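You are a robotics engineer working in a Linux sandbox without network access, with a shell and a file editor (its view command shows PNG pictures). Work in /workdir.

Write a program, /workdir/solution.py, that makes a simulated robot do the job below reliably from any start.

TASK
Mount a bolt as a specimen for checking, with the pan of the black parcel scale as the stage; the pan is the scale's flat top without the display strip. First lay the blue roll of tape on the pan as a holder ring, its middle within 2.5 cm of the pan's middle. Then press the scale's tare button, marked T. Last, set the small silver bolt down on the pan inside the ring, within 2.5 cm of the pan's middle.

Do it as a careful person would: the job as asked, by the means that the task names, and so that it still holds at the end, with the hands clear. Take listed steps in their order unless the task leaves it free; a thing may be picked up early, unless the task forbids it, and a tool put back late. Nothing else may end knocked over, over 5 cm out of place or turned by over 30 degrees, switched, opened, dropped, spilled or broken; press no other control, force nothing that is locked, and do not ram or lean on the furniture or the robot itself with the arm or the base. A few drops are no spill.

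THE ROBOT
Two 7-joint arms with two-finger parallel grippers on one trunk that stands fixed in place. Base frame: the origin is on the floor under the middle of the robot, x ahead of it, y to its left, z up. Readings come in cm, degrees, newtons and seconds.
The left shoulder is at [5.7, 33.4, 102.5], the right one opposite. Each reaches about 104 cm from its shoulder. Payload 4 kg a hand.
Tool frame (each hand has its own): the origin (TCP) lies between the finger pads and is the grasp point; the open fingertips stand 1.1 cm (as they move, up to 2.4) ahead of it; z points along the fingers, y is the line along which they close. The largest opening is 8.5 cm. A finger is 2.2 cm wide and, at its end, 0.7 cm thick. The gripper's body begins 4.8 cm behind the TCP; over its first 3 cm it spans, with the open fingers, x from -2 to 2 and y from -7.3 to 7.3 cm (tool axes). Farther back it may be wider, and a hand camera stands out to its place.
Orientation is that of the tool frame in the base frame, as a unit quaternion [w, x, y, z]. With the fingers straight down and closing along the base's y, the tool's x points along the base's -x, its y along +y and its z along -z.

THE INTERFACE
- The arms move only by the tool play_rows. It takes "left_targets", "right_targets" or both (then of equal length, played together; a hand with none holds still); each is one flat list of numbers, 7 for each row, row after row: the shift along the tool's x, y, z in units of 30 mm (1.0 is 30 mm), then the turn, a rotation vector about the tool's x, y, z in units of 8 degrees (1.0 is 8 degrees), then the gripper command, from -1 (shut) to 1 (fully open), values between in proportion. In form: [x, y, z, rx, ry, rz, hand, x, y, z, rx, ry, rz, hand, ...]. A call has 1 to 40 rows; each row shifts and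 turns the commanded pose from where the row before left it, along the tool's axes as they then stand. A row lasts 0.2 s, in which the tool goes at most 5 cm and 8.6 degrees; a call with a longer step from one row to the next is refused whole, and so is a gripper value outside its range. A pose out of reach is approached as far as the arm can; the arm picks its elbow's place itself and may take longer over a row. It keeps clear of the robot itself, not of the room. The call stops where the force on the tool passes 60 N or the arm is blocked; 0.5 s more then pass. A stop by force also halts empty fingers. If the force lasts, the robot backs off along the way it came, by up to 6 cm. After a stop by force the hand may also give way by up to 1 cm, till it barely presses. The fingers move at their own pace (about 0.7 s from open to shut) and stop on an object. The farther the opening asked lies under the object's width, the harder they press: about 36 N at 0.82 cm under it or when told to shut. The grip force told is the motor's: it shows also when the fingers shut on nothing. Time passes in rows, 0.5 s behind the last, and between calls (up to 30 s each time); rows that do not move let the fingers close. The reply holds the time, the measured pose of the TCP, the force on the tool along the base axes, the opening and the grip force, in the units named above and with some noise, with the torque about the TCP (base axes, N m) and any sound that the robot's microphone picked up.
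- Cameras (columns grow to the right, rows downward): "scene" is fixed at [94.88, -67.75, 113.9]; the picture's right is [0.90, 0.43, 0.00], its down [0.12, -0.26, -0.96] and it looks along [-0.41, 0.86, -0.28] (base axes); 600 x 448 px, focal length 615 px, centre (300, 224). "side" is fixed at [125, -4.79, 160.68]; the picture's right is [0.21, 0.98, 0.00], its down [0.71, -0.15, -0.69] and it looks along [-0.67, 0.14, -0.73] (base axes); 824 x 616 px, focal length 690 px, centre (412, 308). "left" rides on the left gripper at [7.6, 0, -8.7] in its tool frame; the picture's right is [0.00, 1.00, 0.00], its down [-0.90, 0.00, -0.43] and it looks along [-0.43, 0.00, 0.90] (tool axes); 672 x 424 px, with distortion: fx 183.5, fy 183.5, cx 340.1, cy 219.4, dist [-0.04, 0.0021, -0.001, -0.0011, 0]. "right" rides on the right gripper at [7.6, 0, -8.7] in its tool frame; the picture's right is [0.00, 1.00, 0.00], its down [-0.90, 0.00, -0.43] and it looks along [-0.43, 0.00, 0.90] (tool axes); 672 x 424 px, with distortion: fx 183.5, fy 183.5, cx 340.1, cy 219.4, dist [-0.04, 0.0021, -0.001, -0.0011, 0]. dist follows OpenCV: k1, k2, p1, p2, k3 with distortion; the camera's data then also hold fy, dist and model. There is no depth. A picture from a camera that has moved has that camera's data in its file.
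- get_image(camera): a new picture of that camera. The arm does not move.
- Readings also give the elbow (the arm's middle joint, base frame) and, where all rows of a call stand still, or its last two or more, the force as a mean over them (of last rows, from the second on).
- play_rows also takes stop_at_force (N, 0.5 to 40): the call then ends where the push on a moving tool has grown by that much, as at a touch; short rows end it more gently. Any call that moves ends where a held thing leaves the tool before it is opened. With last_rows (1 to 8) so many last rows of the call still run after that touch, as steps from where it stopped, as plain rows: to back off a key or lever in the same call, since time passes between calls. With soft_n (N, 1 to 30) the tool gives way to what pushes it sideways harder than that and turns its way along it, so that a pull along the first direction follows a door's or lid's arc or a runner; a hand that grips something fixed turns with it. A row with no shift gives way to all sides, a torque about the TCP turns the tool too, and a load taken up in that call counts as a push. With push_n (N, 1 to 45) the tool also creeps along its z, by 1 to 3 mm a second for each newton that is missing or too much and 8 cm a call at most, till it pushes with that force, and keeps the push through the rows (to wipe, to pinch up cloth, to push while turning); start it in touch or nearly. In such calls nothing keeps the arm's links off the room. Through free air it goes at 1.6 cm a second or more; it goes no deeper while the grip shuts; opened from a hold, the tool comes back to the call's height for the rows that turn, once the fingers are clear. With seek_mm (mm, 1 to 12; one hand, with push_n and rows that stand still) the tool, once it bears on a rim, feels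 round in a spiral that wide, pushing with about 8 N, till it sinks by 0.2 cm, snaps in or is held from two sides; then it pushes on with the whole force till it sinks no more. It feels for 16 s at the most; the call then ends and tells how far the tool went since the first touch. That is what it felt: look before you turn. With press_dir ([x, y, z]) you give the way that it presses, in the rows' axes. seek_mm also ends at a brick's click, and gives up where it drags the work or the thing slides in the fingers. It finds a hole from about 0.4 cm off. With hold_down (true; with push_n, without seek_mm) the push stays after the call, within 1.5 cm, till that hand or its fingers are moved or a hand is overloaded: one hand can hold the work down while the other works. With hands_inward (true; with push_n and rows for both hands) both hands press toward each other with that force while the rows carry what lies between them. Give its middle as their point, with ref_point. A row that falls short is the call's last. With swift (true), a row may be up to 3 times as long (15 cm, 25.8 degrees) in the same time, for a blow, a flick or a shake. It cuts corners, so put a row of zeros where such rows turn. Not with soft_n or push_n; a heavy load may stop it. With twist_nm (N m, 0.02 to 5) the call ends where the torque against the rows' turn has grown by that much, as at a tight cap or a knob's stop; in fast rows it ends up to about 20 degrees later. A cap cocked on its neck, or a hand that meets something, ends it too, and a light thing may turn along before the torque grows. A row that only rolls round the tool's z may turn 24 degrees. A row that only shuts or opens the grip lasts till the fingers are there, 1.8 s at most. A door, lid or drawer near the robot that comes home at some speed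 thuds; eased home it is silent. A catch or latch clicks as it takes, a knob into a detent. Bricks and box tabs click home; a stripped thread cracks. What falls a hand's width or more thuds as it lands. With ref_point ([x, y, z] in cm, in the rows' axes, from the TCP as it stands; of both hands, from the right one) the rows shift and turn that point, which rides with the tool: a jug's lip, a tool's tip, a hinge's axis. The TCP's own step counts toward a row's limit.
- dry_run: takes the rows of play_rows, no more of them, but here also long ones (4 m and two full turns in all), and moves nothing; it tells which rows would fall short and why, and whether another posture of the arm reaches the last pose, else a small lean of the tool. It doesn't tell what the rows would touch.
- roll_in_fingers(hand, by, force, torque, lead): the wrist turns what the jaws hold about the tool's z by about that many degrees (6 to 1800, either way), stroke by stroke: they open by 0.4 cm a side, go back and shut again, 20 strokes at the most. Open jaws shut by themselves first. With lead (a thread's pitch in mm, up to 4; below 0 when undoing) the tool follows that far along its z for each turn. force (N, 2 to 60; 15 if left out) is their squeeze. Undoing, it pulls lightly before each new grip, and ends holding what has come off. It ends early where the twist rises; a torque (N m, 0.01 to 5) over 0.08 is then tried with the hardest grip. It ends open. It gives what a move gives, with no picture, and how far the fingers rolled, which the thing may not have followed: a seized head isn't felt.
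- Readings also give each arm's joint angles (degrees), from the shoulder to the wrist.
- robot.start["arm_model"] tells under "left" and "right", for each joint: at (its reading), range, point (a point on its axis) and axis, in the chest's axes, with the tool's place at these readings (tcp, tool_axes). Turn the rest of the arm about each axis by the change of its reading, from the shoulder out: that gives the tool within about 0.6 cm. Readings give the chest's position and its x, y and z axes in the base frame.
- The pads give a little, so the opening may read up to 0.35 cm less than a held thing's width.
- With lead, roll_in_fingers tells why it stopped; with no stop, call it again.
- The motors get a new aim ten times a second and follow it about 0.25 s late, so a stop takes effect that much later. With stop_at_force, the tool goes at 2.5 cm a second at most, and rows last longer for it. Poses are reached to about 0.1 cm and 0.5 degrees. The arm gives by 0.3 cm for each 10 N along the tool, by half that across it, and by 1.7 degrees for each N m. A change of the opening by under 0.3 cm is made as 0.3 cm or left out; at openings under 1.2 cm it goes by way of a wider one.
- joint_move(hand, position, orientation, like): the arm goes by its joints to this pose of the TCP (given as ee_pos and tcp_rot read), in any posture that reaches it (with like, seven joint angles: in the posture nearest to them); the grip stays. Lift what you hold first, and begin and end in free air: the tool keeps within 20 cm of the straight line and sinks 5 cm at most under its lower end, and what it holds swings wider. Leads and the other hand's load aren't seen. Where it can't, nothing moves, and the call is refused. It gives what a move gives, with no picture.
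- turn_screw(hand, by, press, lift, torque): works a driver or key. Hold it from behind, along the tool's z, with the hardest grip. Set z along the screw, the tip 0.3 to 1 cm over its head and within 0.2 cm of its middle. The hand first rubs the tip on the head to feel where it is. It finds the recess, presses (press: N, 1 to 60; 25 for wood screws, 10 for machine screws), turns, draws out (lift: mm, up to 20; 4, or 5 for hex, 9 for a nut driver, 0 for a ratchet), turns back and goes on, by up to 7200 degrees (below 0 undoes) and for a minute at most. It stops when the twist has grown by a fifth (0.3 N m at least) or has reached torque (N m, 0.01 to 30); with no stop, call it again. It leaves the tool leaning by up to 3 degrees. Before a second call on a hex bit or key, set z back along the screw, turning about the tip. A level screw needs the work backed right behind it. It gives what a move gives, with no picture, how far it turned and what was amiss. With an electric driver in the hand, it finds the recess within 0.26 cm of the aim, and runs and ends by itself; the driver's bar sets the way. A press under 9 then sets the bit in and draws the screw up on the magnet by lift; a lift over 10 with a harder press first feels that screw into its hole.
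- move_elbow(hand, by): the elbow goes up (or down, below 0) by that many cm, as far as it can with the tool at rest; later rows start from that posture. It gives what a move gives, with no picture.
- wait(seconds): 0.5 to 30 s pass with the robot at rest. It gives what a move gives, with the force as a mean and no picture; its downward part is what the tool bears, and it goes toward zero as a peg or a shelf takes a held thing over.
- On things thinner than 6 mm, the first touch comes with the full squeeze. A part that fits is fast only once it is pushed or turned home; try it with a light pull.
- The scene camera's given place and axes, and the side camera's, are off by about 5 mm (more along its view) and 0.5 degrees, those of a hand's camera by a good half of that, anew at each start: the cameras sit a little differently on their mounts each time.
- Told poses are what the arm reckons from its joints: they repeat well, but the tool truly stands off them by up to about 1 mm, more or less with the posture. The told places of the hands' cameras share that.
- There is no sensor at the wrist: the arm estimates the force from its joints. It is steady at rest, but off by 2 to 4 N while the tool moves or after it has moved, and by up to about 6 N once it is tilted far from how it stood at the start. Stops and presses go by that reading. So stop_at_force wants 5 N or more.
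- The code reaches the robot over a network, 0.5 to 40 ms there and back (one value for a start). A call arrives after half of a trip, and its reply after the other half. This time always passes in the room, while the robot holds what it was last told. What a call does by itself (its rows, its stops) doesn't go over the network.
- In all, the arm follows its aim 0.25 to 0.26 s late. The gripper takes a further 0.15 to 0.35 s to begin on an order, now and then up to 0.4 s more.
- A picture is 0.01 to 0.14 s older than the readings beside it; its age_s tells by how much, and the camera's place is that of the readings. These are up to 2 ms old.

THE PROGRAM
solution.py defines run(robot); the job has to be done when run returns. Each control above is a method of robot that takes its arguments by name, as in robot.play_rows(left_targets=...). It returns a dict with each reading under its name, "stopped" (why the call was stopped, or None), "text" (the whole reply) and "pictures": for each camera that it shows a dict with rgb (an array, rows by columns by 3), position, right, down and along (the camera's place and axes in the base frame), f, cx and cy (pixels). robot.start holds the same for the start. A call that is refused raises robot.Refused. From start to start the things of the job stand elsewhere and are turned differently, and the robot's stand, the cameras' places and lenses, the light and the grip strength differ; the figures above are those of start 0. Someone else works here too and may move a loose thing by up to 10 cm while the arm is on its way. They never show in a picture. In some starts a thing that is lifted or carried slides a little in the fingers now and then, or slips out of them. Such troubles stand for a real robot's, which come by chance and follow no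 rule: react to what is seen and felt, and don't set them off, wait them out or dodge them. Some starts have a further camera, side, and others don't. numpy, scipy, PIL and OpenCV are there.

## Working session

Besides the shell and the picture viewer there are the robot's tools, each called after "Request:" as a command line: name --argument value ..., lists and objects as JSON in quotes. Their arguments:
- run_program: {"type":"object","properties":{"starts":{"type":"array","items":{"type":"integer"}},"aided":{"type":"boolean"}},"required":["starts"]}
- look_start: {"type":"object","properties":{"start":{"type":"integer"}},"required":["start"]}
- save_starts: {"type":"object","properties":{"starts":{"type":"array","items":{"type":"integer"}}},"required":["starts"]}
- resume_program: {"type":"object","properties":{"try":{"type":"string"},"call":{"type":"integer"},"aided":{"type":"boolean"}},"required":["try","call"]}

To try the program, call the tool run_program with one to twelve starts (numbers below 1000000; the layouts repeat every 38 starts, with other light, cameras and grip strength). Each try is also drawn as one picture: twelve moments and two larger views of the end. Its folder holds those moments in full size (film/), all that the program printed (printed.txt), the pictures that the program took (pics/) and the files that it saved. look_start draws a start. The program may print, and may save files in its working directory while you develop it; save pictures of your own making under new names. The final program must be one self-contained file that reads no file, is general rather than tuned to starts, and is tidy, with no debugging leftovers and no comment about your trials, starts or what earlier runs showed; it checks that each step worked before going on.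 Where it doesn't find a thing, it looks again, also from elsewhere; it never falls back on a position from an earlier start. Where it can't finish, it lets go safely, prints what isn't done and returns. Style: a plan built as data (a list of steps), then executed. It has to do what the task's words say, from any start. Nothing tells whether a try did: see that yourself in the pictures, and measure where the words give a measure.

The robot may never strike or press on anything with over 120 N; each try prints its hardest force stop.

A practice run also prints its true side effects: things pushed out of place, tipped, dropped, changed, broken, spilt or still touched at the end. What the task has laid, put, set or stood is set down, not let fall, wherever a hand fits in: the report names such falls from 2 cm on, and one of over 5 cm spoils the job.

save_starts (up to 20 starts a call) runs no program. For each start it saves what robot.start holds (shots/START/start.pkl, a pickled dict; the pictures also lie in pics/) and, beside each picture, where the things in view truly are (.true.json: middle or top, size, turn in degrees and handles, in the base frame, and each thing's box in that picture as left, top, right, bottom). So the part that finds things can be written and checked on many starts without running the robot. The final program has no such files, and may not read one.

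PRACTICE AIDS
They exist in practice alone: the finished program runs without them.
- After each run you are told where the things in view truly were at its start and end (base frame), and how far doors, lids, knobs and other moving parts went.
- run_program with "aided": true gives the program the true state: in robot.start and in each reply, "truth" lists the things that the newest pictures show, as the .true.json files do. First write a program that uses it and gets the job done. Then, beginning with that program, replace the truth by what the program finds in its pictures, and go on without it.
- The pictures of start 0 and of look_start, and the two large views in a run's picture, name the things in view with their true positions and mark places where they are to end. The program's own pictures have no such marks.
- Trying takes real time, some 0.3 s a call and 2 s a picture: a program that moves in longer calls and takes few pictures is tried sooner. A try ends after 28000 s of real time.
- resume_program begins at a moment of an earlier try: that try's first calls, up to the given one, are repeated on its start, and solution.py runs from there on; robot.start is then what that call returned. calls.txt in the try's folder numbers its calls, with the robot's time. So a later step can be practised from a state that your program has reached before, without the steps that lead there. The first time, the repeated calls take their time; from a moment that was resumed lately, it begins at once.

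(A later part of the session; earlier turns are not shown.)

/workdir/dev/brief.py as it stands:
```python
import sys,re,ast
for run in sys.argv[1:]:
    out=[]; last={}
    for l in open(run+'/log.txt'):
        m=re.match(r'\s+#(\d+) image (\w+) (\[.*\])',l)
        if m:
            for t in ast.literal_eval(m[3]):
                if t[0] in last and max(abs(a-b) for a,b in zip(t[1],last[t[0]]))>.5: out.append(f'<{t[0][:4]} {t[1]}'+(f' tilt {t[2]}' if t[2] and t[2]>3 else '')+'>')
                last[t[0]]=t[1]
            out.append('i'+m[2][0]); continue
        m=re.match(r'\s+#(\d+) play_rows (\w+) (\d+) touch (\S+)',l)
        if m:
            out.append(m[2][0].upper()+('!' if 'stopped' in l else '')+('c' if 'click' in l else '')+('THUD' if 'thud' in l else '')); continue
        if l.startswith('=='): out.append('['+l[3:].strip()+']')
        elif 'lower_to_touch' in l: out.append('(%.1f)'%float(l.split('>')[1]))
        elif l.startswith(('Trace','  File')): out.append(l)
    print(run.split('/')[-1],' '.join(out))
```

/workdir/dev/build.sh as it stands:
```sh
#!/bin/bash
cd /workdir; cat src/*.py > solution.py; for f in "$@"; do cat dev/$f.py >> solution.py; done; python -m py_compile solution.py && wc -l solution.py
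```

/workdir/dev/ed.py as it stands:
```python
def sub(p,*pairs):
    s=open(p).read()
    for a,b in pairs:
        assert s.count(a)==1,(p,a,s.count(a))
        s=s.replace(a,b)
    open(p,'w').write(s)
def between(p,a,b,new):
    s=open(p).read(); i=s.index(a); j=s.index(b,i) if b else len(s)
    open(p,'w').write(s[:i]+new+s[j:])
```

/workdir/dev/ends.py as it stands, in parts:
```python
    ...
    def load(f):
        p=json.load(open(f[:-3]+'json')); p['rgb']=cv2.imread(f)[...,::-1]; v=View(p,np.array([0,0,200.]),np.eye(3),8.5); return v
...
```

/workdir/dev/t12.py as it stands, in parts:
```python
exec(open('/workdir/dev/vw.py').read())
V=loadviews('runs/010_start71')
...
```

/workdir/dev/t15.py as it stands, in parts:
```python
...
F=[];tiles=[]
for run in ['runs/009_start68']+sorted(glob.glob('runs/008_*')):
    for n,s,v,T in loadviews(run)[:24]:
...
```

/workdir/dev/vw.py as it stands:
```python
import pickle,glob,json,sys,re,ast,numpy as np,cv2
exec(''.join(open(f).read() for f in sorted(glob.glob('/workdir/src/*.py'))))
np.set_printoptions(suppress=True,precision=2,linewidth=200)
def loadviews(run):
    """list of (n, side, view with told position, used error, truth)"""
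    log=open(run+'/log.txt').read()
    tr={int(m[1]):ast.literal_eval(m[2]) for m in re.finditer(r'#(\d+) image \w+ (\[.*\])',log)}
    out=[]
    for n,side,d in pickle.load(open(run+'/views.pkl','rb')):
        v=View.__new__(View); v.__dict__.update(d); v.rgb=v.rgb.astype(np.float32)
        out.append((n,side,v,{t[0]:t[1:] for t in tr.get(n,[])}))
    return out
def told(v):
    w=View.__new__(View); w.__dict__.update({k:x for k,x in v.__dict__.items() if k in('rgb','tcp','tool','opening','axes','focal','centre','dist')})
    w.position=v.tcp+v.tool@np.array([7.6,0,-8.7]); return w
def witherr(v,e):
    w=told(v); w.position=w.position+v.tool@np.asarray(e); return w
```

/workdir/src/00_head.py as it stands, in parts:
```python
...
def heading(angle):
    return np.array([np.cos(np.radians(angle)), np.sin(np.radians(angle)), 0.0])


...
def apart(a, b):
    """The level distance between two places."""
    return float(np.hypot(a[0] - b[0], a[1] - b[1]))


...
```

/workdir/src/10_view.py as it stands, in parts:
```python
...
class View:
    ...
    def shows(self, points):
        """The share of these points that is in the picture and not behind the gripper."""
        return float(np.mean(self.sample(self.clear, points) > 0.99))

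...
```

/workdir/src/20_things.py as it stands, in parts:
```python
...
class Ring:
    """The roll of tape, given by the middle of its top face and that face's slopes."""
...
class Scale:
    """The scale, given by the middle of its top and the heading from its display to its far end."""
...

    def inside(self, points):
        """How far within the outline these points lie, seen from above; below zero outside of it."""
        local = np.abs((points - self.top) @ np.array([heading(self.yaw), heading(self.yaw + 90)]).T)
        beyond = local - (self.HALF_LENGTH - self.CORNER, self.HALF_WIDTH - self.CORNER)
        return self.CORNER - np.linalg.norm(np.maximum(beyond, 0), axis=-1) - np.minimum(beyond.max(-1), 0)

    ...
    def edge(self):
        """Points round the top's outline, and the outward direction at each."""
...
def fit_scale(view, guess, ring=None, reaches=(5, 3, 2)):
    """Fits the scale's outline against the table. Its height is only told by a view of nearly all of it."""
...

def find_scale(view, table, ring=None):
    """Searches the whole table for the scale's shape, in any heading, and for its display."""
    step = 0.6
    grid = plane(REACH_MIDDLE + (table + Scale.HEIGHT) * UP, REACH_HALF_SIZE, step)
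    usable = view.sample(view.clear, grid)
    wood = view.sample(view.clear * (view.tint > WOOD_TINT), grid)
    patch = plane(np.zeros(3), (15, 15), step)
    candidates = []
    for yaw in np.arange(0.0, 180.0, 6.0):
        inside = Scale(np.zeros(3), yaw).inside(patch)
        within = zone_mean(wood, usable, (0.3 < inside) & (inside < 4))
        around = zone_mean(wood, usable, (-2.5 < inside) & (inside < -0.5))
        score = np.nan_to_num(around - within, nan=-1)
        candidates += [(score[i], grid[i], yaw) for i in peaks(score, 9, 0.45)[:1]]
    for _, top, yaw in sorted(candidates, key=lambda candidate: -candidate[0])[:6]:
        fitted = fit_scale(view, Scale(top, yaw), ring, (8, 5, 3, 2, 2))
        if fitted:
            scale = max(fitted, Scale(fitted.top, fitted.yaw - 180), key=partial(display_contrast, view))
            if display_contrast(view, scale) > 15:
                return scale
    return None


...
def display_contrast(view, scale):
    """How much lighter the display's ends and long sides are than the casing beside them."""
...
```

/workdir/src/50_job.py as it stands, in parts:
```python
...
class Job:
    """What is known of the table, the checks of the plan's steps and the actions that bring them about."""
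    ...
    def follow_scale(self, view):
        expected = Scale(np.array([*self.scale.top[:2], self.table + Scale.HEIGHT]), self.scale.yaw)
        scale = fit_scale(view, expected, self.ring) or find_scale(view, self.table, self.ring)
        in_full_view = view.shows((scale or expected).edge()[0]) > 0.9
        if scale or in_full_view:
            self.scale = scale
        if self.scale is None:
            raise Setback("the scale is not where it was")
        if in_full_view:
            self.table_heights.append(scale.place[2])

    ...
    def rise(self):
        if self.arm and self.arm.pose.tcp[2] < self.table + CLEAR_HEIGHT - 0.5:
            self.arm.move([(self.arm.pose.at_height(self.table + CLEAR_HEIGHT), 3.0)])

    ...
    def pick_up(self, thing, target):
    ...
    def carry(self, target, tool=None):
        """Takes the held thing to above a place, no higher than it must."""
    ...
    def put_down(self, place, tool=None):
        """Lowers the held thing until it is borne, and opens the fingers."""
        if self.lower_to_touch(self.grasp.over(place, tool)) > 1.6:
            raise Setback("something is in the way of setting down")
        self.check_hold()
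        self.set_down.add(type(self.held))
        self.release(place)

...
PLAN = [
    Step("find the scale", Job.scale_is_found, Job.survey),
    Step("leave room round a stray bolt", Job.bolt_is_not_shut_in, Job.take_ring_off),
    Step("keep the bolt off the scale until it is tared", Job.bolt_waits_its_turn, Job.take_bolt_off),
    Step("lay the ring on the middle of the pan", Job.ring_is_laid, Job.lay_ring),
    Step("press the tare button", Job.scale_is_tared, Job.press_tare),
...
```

View /workdir/v/a.png

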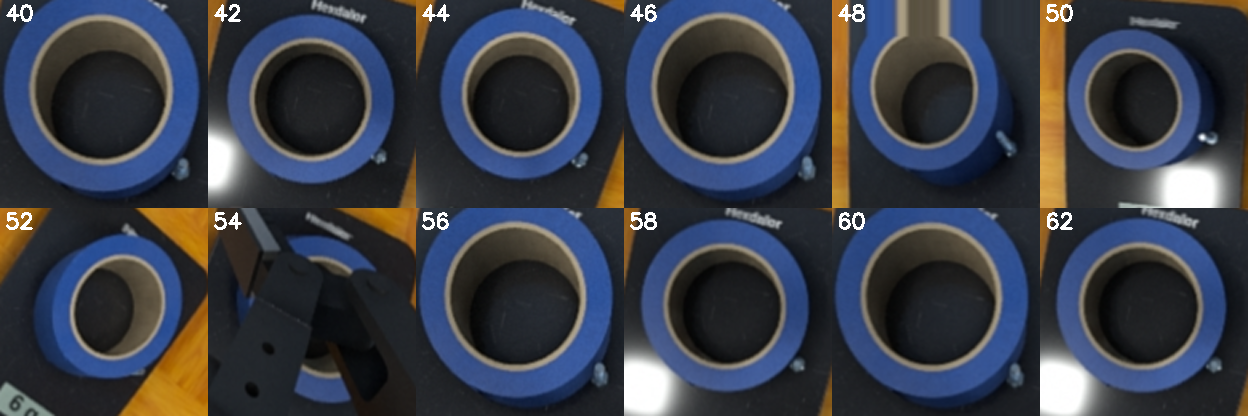

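```bash
cd /workdir && cat > dev/scen2.py <<'EOF'


# ---- DEV SCENARIOS: things are displaced, or the job's belief is made stale
import copy
_S={}
_init=Job.__init__
def _i(self,robot):
    _init(self,robot)
    g=np.random.default_rng(int(robot.start['pictures']['left']['rgb'].astype(np.int64).sum()))
    _S.update(g=g,bolt=1,ring=1,scale=int(g.integers(2,7)),n=0)
Job.__init__=_i
def _off(lo,hi): return heading(_S['g'].uniform(0,360))*_S['g'].uniform(lo,hi)
_hover=Job.hover_over
def _h(self,thing,target):
    if isinstance(thing,Bolt) and _S.pop('bolt',0):
        while True:
            d=_off(4,10)
            if self.scale.inside(thing.place+d)<-2.5: break
        thing=self.bolt=replace(thing,place=thing.place+d); print('scen bolt',d.round(1))
    return _hover(self,thing,target)
Job.hover_over=_h
_obs=Job.observe
def _o(self,*a):
    _S['n']+=1
    if _S['n']==_S['scale']:
        d=_off(4,10); self.scale=Scale(self.scale.top+d,self.scale.yaw+_S['g'].uniform(-8,8)); print('scen scale',_S['n'],d.round(1))
        if self.ring_is_laid or 0:
            if Ring in self.set_down: self.ring=Ring(self.ring.top+d,self.ring.slope)
    return _obs(self,*a)
Job.observe=_o
_tare=Job.press_tare
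def press_tare(self):
    _tare(self)
    if self.tared and _S.pop('ring',0):
        keep=copy.deepcopy(self.ring)
        while True:
            d=_off(3,10); p=self.scale.pan+d
            if self.scale.inside(p)>.5 and d[0]>-3: break
        print('scen ring',d.round(1))
        self.pick_up(self.ring,p); self.carry(p); self.put_down(p); self.rise(); self.ring=keep
PLAN[4]=replace(PLAN[4],act=press_tare)
EOF
dev/build.sh wrap scen2
```

```text
1301 solution.py
```

Request:
run_program --starts '[76,77,78,79,80,81]' --aided true

```text
start 76: the program ran to its end; ended at 114 s after 79 calls; force stops 0; side effects: none; picture: runs/011_start76/film.png
truly, at the start (base frame, cm): masking tape middle [75.0, 18.0, 81.2], turned -90.0 degrees; parcel scale pan top [81.8, -2.0, 81.8], turned -90.0 degrees; parcel scale tare button middle [71.4, -7.5, 81.9], slid to -0.0 (shut 0.0, open 0.2); bolt middle [75.0, -19.0, 81.0], turned -90.0 degrees; parcel scale middle [80.0, -2.0, 80.9], turned -90.0 degrees
truly, at the end (base frame, cm): masking tape middle [81.8, -2.1, 83.0], turned -98.0 degrees; parcel scale pan top [81.8, -2.0, 81.8], turned -90.0 degrees; parcel scale tare button middle [71.4, -7.5, 81.9], slid to -0.0 (shut 0.0, open 0.2); bolt middle [81.9, -2.0, 82.8], turned -85.0 degrees
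truly, parts that move: parcel scale tare button slides from 0 (shut) to 2 (open) mm: -0 at the start, -0 to 1.6 on the way, -0 at the end; navy box lid turns from 0 (shut) to 150 (open) degrees: -0 at the start, -0 to -0 on the way, -0 at the end
scen scale 5 [-3.1  5.2  0. ]
scen ring [-2.4 -2.8  0. ]
set bolt: the ring has been moved
scen bolt [-5.3  4.4  0. ]
Done: the ring is 0.2 cm and the bolt 0.4 cm from the middle of the tared pan.

start 77: the program ran to its end; ended at 155 s after 114 calls; force stops 0; side effects: none; picture: runs/011_start77/film.png
truly, at the start (base frame, cm): masking tape middle [70.0, 28.0, 81.2], turned -90.0 degrees; parcel scale pan top [76.8, 8.0, 81.8], turned -90.0 degrees; parcel scale tare button middle [66.4, 2.5, 81.9], slid to -0.0 (shut 0.0, open 0.2); bolt middle [70.0, -9.0, 81.0], turned -90.0 degrees; parcel scale middle [75.0, 8.0, 80.9], turned -90.0 degrees; packing slip middle [88.5, -9.5, 80.0], turned -87.0 degrees
truly, at the end (base frame, cm): masking tape middle [76.9, 8.0, 83.0], turned -94.0 degrees; parcel scale pan top [76.8, 8.0, 81.8], turned -90.0 degrees; parcel scale tare button middle [66.4, 2.5, 81.9], slid to -0.0 (shut 0.0, open 0.2); bolt middle [76.9, 8.0, 82.8], turned -84.0 degrees; parcel scale middle [75.0, 8.0, 80.9], turned -90.0 degrees
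truly, parts that move: parcel scale tare button slides from 0 (shut) to 2 (open) mm: -0 at the start, -0 to 1.4 on the way, -0 at the end; navy box lid turns from 0 (shut) to 150 (open) degrees: -0 at the start, -0 to -0 on the way, -0 at the end
scen scale 4 [-5.8 -6.7  0. ]
lay ring: the scale is not where it was
scen ring [2.3 5.4 0. ]
set bolt: the ring has been moved
lay ring: the ring has slid toward the fingertips
scen bolt [ 5.7 -5.1  0. ]
Done: the ring is 0.3 cm and the bolt 0.2 cm from the middle of the tared pan.

start 78: the program ran to its end; ended at 143 s after 105 calls; force stops 0; side effects: none; picture: runs/011_start78/film.png
truly, at the start (base frame, cm): masking tape middle [75.0, 18.0, 81.2], turned -90.0 degrees; parcel scale pan top [81.8, -2.0, 81.8], turned -90.0 degrees; parcel scale tare button middle [71.4, -7.5, 81.9], slid to -0.0 (shut 0.0, open 0.2); bolt middle [75.0, -19.0, 81.0], turned -90.0 degrees; parcel scale middle [80.0, -2.0, 80.9], turned -90.0 degrees
truly, at the end (base frame, cm): masking tape middle [81.9, -2.0, 83.0], turned -101.0 degrees; parcel scale pan top [81.8, -2.0, 81.8], turned -90.0 degrees; parcel scale tare button middle [71.4, -7.5, 81.9], slid to -0.0 (shut 0.0, open 0.2); bolt middle [81.9, -2.1, 82.8], turned -82.0 degrees
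truly, parts that move: parcel scale tare button slides from 0 (shut) to 2 (open) mm: -0 at the start, -0 to 1.1 on the way, -0 at the end; navy box lid turns from 0 (shut) to 150 (open) degrees: -0 at the start, -0 to -0 on the way, -0 at the end
scen scale 4 [-4.3 -2.3  0. ]
lay ring: the scale is not where it was
scen ring [3.2 0.8 0. ]
scen bolt [4.  2.7 0. ]
set bolt: the ring has been moved
Done: the ring is 0.1 cm and the bolt 0.3 cm from the middle of the tared pan.

start 79: the program ran to its end; ended at 156 s after 113 calls; force stops 0; side effects: none; picture: runs/011_start79/film.png
truly, at the start (base frame, cm): masking tape middle [70.0, 18.0, 81.2], turned -90.0 degrees; parcel scale pan top [76.8, -2.0, 81.8], turned -90.0 degrees; parcel scale tare button middle [66.4, -7.5, 81.9], slid to -0.0 (shut 0.0, open 0.2); bolt middle [70.0, -19.0, 81.0], turned -90.0 degrees; parcel scale middle [75.0, -2.0, 80.9], turned -90.0 degrees; packing slip middle [88.5, -19.5, 80.0], turned -87.0 degrees
truly, at the end (base frame, cm): masking tape middle [76.8, -2.0, 83.0], turned -104.0 degrees; parcel scale pan top [76.8, -2.0, 81.8], turned -90.0 degrees; parcel scale tare button middle [66.4, -7.5, 81.9], slid to -0.0 (shut 0.0, open 0.2); bolt middle [76.8, -2.1, 82.8], turned -86.0 degrees
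truly, parts that move: parcel scale tare button slides from 0 (shut) to 2 (open) mm: -0 at the start, -0 to 1.1 on the way, -0 at the end; navy box lid turns from 0 (shut) to 150 (open) degrees: -0 at the start, -0 to -0 on the way, -0 at the end
scen scale 4 [-7.7 -3.3  0. ]
lay ring: the scale is not where it was
scen ring [ 8.5 -2.1  0. ]
scen bolt [ 1.9 -5.   0. ]
set bolt: the ring has been moved
Done: the ring is 0.1 cm and the bolt 0.2 cm from the middle of the tared pan.

start 80: the program ran to its end; ended at 112 s after 79 calls; force stops 0; side effects: none; picture: runs/011_start80/film.png
truly, at the start (base frame, cm): masking tape middle [60.0, 13.0, 81.2], turned -90.0 degrees; parcel scale pan top [66.8, -7.0, 81.8], turned -90.0 degrees; parcel scale tare button middle [56.4, -12.5, 81.9], slid to -0.0 (shut 0.0, open 0.2); bolt middle [60.0, -24.0, 81.0], turned -90.0 degrees; parcel scale middle [65.0, -7.0, 80.9], turned -90.0 degrees; cardboard offcut middle [77.5, 5.0, 80.1], turned -80.0 degrees; navy box lid middle [79.9, 28.2, 83.9], turned to -0.0 degrees (shut 0.0, open 150.0); navy box middle [80.1, 28.2, 82.0], turned -88.0 degrees; packing slip middle [78.5, -24.5, 80.0], turned -87.0 degrees; cardboard offcut middle [83.6, 4.8, 80.1], turned 15.0 degrees; ink pad middle [83.0, -38.5, 80.8], turned -90.0 degrees; small zip bag middle [89.2, 26.7, 81.0], its own corners [[86.7, 21.8, 81.0], [92.6, 22.4, 81.1], [91.7, 31.4, 81.0], [85.8, 30.8, 80.9]], 100% lying open; small zip bag middle [89.2, 28.1, 80.5], its own corners [[85.9, 23.6, 80.5], [91.9, 23.2, 80.6], [92.5, 32.2, 80.5], [86.5, 32.6, 80.5]], 100% lying open; paint brush middle [82.6, 40.2, 83.2], turned -165.0 degrees; marker pen middle [86.5, -24.5, 80.9],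 turned -82.0 degrees; uppermost zip bag middle [90.5, 28.1, 81.4], its own corners [[87.9, 23.2, 81.6], [93.9, 23.7, 81.6], [93.1, 32.7, 81.2], [87.1, 32.1, 81.2]], 100% lying open
truly, at the end (base frame, cm): masking tape middle [66.7, -7.0, 83.0], turned -103.0 degrees; parcel scale pan top [66.8, -7.0, 81.8], turned -90.0 degrees; parcel scale tare button middle [56.4, -12.5, 81.9], slid to -0.0 (shut 0.0, open 0.2); bolt middle [66.7, -6.9, 82.8], turned -91.0 degrees; parcel scale middle [65.0, -7.0, 80.9], turned -90.0 degrees; navy box lid middle [79.9, 28.2, 83.9], turned to -0.0 degrees (shut 0.0, open 150.0); packing slip middle [78.5, -24.5, 80.0], turned -87.0 degrees; navy box middle [80.1, 28.2, 82.0], turned -88.0 degrees; ink pad middle [83.0, -38.5, 80.8], turned -90.0 degrees; paint brush middle [82.6, 40.2, 83.2], turned -165.0 degrees
truly, parts that move: parcel scale tare button slides from 0 (shut) to 2 (open) mm: -0 at the start, -0 to 1.6 on the way, -0 at the end; navy box lid turns from 0 (shut) to 150 (open) degrees: -0 at the start, -0 to -0 on the way, -0 at the end
scen scale 3 [-1.9  9.6  0. ]
scen ring [ 0.2 -5.3  0. ]
set bolt: the ring has been moved
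scen bolt [-4.9  1.9  0. ]
Done: the ring is 0.1 cm and the bolt 0.2 cm from the middle of the tared pan.

start 81: the program ran to its end; ended at 123 s after 87 calls; force stops 0; side effects: none; picture: runs/011_start81/film.png
truly, at the start (base frame, cm): masking tape middle [65.0, 23.0, 81.2], turned -90.0 degrees; parcel scale pan top [71.8, 3.0, 81.8], turned -90.0 degrees; parcel scale tare button middle [61.4, -2.5, 81.9], slid to -0.0 (shut 0.0, open 0.2); bolt middle [65.0, -14.0, 81.0], turned -90.0 degrees; parcel scale middle [70.0, 3.0, 80.9], turned -90.0 degrees; cardboard offcut middle [82.5, 15.0, 80.1], turned -80.0 degrees; packing slip middle [83.5, -14.5, 80.0], turned -87.0 degrees; navy box lid middle [84.9, 38.2, 83.9], turned to -0.0 degrees (shut 0.0, open 150.0); ink pad middle [88.0, -28.5, 80.8], turned -90.0 degrees; cardboard offcut middle [88.6, 14.8, 80.1], turned 15.0 degrees
truly, at the end (base frame, cm): masking tape middle [71.9, 2.9, 83.0], turned -106.0 degrees; parcel scale pan top [71.8, 3.0, 81.8], turned -90.0 degrees; parcel scale tare button middle [61.4, -2.5, 81.9], slid to -0.0 (shut 0.0, open 0.2); bolt middle [71.9, 3.0, 82.8], turned -84.0 degrees; parcel scale middle [70.0, 3.0, 80.9], turned -90.0 degrees; navy box lid middle [84.9, 38.2, 83.9], turned to -0.0 degrees (shut 0.0, open 150.0); cardboard offcut middle [82.5, 15.0, 80.1], turned -80.0 degrees
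truly, parts that move: parcel scale tare button slides from 0 (shut) to 2 (open) mm: -0 at the start, -0 to 1.2 on the way, -0 at the end; navy box lid turns from 0 (shut) to 150 (open) degrees: -0 at the start, -0 to -0 on the way, -0 at the end
scen scale 2 [-3.7  4.   0. ]
scen ring [ 2.5 -4.7  0. ]
scen bolt [-0.6 -4.3  0. ]
set bolt: the ring has been moved
Done: the ring is 0.1 cm and the bolt 0.5 cm from the middle of the tared pan.
```

```bash
cd /workdir && python dev/brief.py runs/011_start7[79] runs/011_start81 | sed 's/\[survey\] il ir //' | cut -c1-1250; grep -B12 -A1 "FAILED" runs/011_start77/log.txt | cut -c1-190 | sed 's/err \[array.*//; s/ J \[[^]]*\]//' | tail -14;  grep -n -A22 "== set_bolt" runs/011_start81/log.txt | cut -c1-170 | sed 's/err \[array.*//; s/ J \[[^]]*\]//' | head -26
```

```text
011_start77 [lay_ring] L il L il L L L <mask [70.0, 28.0, 82.8]> il L <mask [76.9, 8.2, 84.4]> il L!c (0.4) L L L <mask [71.0, 1.4, 83.2]> il [FAILED] [let_go] [survey] L il ir [lay_ring] L il L il L L L <mask [71.2, 1.4, 84.4]> il L <mask [76.8, 8.1, 84.4]> il L! (0.1) L L L <mask [76.8, 7.9, 83.0]> il [press_tare] L il L il L!c (-0.3) L L il L il L L L L! (0.0) L L [set_bolt] L <mask [79.1, 13.4, 83.0]> il [FAILED] [let_go] [lay_ring] L il L il L L L il [FAILED] [let_go] L L! (0.2) L L [lay_ring] L il L il L L L <mask [79.2, 13.4, 84.4]> il L <mask [76.8, 8.0, 84.2]> il L! (0.0) L L L <mask [76.9, 8.0, 83.0]> il [press_tare] L il L il L!c (-0.3) L L il [set_bolt] L il L R ir R R ir R ir R L il L L L <bolt [76.6, 8.0, 86.2]> il L! (-0.0) L L L <bolt [76.9, 8.0, 82.8]> il [withdraw] L il
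011_start79 [lay_ring] L il L il L L L <mask [70.0, 18.0, 82.7]> il L <mask [76.8, -1.9, 84.4]> il L!c (0.1) L L L <mask [69.2, -5.0, 83.2]> il [FAILED] [let_go] [survey] L il ir L R il ir L R L R [lay_ring] R ir R ir R R R <mask [69.2, -5.1, 84.2]> ir R <mask [76.7, -2.1, 84.5]> ir R! (-0.1) R R R <mask [76.8, -2.1, 83.0]> ir [press_tare] R ir R ir R!c (-0.2) R R ir R ir R R R R! (-0.1) R R [set_bolt] R <mask [85.1, -4.2, 83.0]> ir R ir R R ir R R [FAILED] [let_go] R R! (-0.0) R R [lay_ring] R ir R ir R R R <mask [85.0, -4.3, 84.2]> ir R <mask [76.8, -2.1, 84.4]> ir R! (0.0) R R R <mask [76.8, -2.0, 83.0]> ir [press_tare] R ir R ir R!c (-0.2) R R R ir [set_bolt] R ir R ir R R R <bolt [76.8, -2.2, 86.3]> ir R! (-0.0) R R R <bolt [76.8, -2.1, 82.8]> ir [withdraw] R ir
011_start81 [lay_ring] L il L il L L L <mask [64.8, 22.9, 82.9]> il L <mask [71.7, 2.8, 84.2]> il L! (0.3) L L L <mask [71.8, 2.9, 83.0]> il [press_tare] L il L il L!c (-0.1) L L il L R ir R R R R! (-0.0) R R [set_bolt] R <mask [74.3, -1.8, 83.0]> ir R ir R R ir R R [FAILED] [let_go] R R! (0.0) R R [lay_ring] R ir R ir R R R <mask [74.3, -1.9, 84.2]> ir R <mask [71.8, 2.9, 84.5]> ir R! (0.2) R R R <mask [71.9, 2.9, 83.0]> ir [press_tare] R ir R ir R!c (-0.2) R R ir [set_bolt] R ir R ir R R R <bolt [71.7, 2.9, 86.0]> ir R! (0.0) R R R <bolt [71.9, 3.0, 82.8]> ir [withdraw] R il
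    spot -> Ring[79.12 13.36 81.75] lean 0.0
pick_up ['Ring[79.12 13.36 81.75] lean 0.0', '[76.77  8.   81.79]']
    plan_grasp -> Grasp left tilt 18 open 4.3 az -15 tcp [79.91 17.91 85.04]
  #58 play_rows left 4 touch None t 86.3 [79.91, 17.9, 88.13] F [1.5, 0.9, -1.2] w 4.32 []
  #59 image left [('masking', [79.1, 13.4, 83.0], 0, -91.0), ('bolt', [70.0, -9.0, 81.0], 0, -90.0), ('parcel ', [75.0, 8.0, 80.9], 0, -90.0)]
    observe -> Scale pan[76.88  8.03 81.88] 0.2 Ring[79.19 13.35 81.79] lean 0.0 
    spot -> Ring[79.19 13.35 81.79] lean 0.0
  #60 play_rows left 7 touch 10 t 88.2 [79.99, 17.94, 85.06] F [2.5, -0.3, 1.0] w 4.32 []
  #61 play_rows left 1 touch None t 89.5 [79.99, 17.93, 85.07] F [2.2, 0.0, 1.1] w 1.75 []
  #62 play_rows left 2 touch None t 90.6 [79.92, 17.86, 86.36] F [0.4, 0.5, -2.9] w 1.61 []
  #63 image left [('masking', [79.3, 13.3, 83.0], 0, -90.0), ('bolt', [70.0, -9.0, 81.0], 0, -90.0), ('parcel ', [75.0, 8.0, 80.9], 0, -90.0)]
    observe -> Scale pan[76.87  8.08 81.87] 0.2 Ring[79.31 13.3  81.8 ] lean 0.5 
== FAILED
== let_go
72:== set_bolt
73-look_at ['[ 64.92 -13.96  79.9 ]', '7', '22']
74-  #37 play_rows right 7 touch None t 63.3 [53.9, -17.64, 91.32] F [0.6, 1.4, 2.1] w 8.48 []
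75-  #38 image right [('masking', [74.3, -1.8, 83.0], 0, -110.0), ('bolt', [65.0, -14.0, 81.0], 0, -90.0), ('parcel ', [70.0, 3.0, 80.9], 0, -90.0)]
76-    observe -> Scale pan[71.61  3.   81.69] 0.0 Ring[71.73  2.86 81.71] lean 0.0 
77-    spot -> Bolt[ 64.96 -13.96  79.89] None
78-pick_up ['Bolt[ 64.96 -13.96  79.89] None', '[71.68  2.92 81.69]']
79-    plan_grasp -> Grasp right tilt 15 open 3.0 az 14 tcp [ 63.81 -18.39  83.3 ]
80-  #39 play_rows right 5 touch None t 65.4 [63.85, -18.38, 86.25] F [1.6, 2.2, 2.8] w 3.0 []
81-  #40 image right [('masking', [74.3, -1.8, 83.0], 0, -110.0), ('bolt', [65.0, -14.0, 81.0], 0, -90.0), ('parcel ', [70.0, 3.0, 80.9], 0, -90.0)]
82-    observe -> Scale pan[71.64  3.09 81.69] -0.1 Ring[74.16 -1.58 81.69] lean 0.0 
83-    spot -> Bolt[ 64.91 -13.94  79.89] None
84-    plan_grasp -> Grasp right tilt 15 open 3.0 az 18 tcp [ 64.42 -14.1   83.29]
85-  #41 play_rows right 2 touch None t 66.6 [63.78, -18.37, 89.94] F [0.2, 0.7, 2.1] w 3.0 []
86-  #42 play_rows right 3 touch None t 67.7 [64.46, -14.03, 86.31] F [1.0, -0.1, 2.1] w 3.0 []
87-  #43 image right [('masking', [74.3, -1.8, 83.0], 0, -110.0), ('bolt', [65.0, -14.0, 81.0], 0, -90.0), ('parcel ', [70.0, 3.0, 80.9], 0, -90.0)]
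88-    observe -> Scale pan[71.63  3.02 81.7 ] -0.0 Ring[74.14 -1.63 81.69] lean 0.0 
89-    spot -> Bolt[ 64.87 -13.98  79.9 ] None
90-  #44 play_rows right 7 touch 10 t 69.7 [64.41, -14.17, 83.26] F [0.3, 0.3, 0.9] w 3.0 []
91-  #45 play_rows right 1 touch None t 71.0 [64.41, -14.22, 83.34] F [0.5, 1.1, 1.5] w 0.56 []
92-== FAILED
93-== let_go
94-let_go []
--
149:== set_bolt
150-look_at ['[ 64.87 -13.98  79.9 ]', '7', '22']
```

```bash
cd /workdir && python - <<'EOF'
exec(open('dev/ed.py').read())
sub('src/20_things.py',
('''def find_scale(view, table, ring=None):
    """Searches the whole table for the scale's shape, in any heading, and for its display."""''',
'''def find_scale(view, table, ring=None, before=None):
    """Searches the whole table for the scale's shape. Its display, or how it stood before, tells its front."""'''),
('''            scale = max(fitted, Scale(fitted.top, fitted.yaw - 180), key=partial(display_contrast, view))
            if display_contrast(view, scale) > 15:
                return scale
''','''            either_way = (fitted, Scale(fitted.top, fitted.yaw - 180))
            for scale in sorted(either_way, key=partial(display_contrast, view), reverse=True):
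                if display_contrast(view, scale) > 15 or before and scale.is_near(before):
                    return scale
'''),
('''    def inside(self, points):''','''    def is_near(self, other):
        return apart(self.top, other.top) < 12 and heading(self.yaw) @ heading(other.yaw) > 0.9

    def inside(self, points):'''))
sub('src/50_job.py',("or find_scale(view, self.table, self.ring)","or find_scale(view, self.table, self.ring, expected)"))
EOF
cat > dev/t17.py <<'EOF'
exec(open('/workdir/dev/vw.py').read())
g=np.random.default_rng(0); res=Counter(); wrong=[]
for run in sorted(glob.glob('runs/008_*'))[::2]:
    for n,s,v,T in loadviews(run)[2:]:
        if 'masking' not in T or 'parcel ' not in T: continue
        c=np.array(T['parcel '][0])+[0,0,.9]; ring=Ring(np.array(T['masking'][0])+[0,0,1.25],np.zeros(2))
        stale=Scale(c+heading(g.uniform(0,360))*g.uniform(2,10),g.uniform(-8,8))
        sc=fit_scale(v,stale,ring) or find_scale(v,80.,ring,stale)
        k='none' if sc is None else 'ok' if apart(sc.top,c)<.6 else 'wrong'
        res[k]+=1
        if k!='ok': wrong.append((run[-2:],n,k,round(v.opening,1),round(v.shows(Scale(c,0).edge()[0]),2),sc and round(apart(sc.top,c),1)))
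print(res,wrong)
EOF
python dev/t17.py; python - <<'EOF'
import pickle,json,numpy as np
for s in range(38):
    d=pickle.load(open(f'/workdir/shots/{s}/start.pkl','rb'))
    import glob
    T=[t for f in glob.glob(f'/workdir/shots/{s}/**/*.true.json',recursive=True) for t in (lambda j:j if isinstance(j,list) else j.get('things',j.get('truth',[])))(json.load(open(f))) if t['name']=='parcel scale']
    c=T[0]['centre'] if T else None
    if c and c[0]<=70 and c[1]>=3: print(s,c,d['right_ee_pos'],[round(j) for j in d['right_joint angles']])
print(np.ptp([pickle.load(open(f'/workdir/shots/{s}/start.pkl','rb'))['right_ee_pos'] for s in range(38)],axis=0))
EOF
```

```text
Counter({'ok': 76, 'none': 3}) [('60', 25, 'none', 2.0, 0.57, None), ('60', 38, 'none', 8.5, 0.85, None), ('60', 48, 'none', 0.6, 0.56, None)]
5 [70.0, 3.0, 80.9] [41.98, -18.9, 107.88] [-21, 18, -58, 88, 16, 83, 143]
6 [70.0, 3.0, 80.9] [42.8, -17.03, 106.85] [-10, 18, -46, 87, 13, 81, 144]
15 [65.0, 8.0, 80.9] [52.41, -14.31, 103.09] [2, 31, -36, 73, 18, 81, 144]
19 [70.0, 8.0, 80.9] [51.32, -18.05, 102.32] [-9, 31, -45, 79, 22, 79, 143]
23 [70.0, 8.0, 80.9] [50.58, -20.02, 103.64] [-15, 30, -51, 80, 23, 81, 144]
25 [65.0, 8.0, 80.9] [44.24, -12.6, 109.27] [7, 19, -31, 77, 10, 86, 143]
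26 [70.0, 8.0, 80.9] [51.05, -18.73, 100.37] [-11, 32, -48, 82, 24, 76, 142]
28 [70.0, 8.0, 80.9] [51.79, -16.45, 104.3] [-5, 31, -44, 74, 21, 83, 143]
35 [70.0, 8.0, 80.9] [52.1, -15.46, 103.74] [0, 30, -35, 74, 17, 82, 146]
[10.45 24.93  9.94]
```

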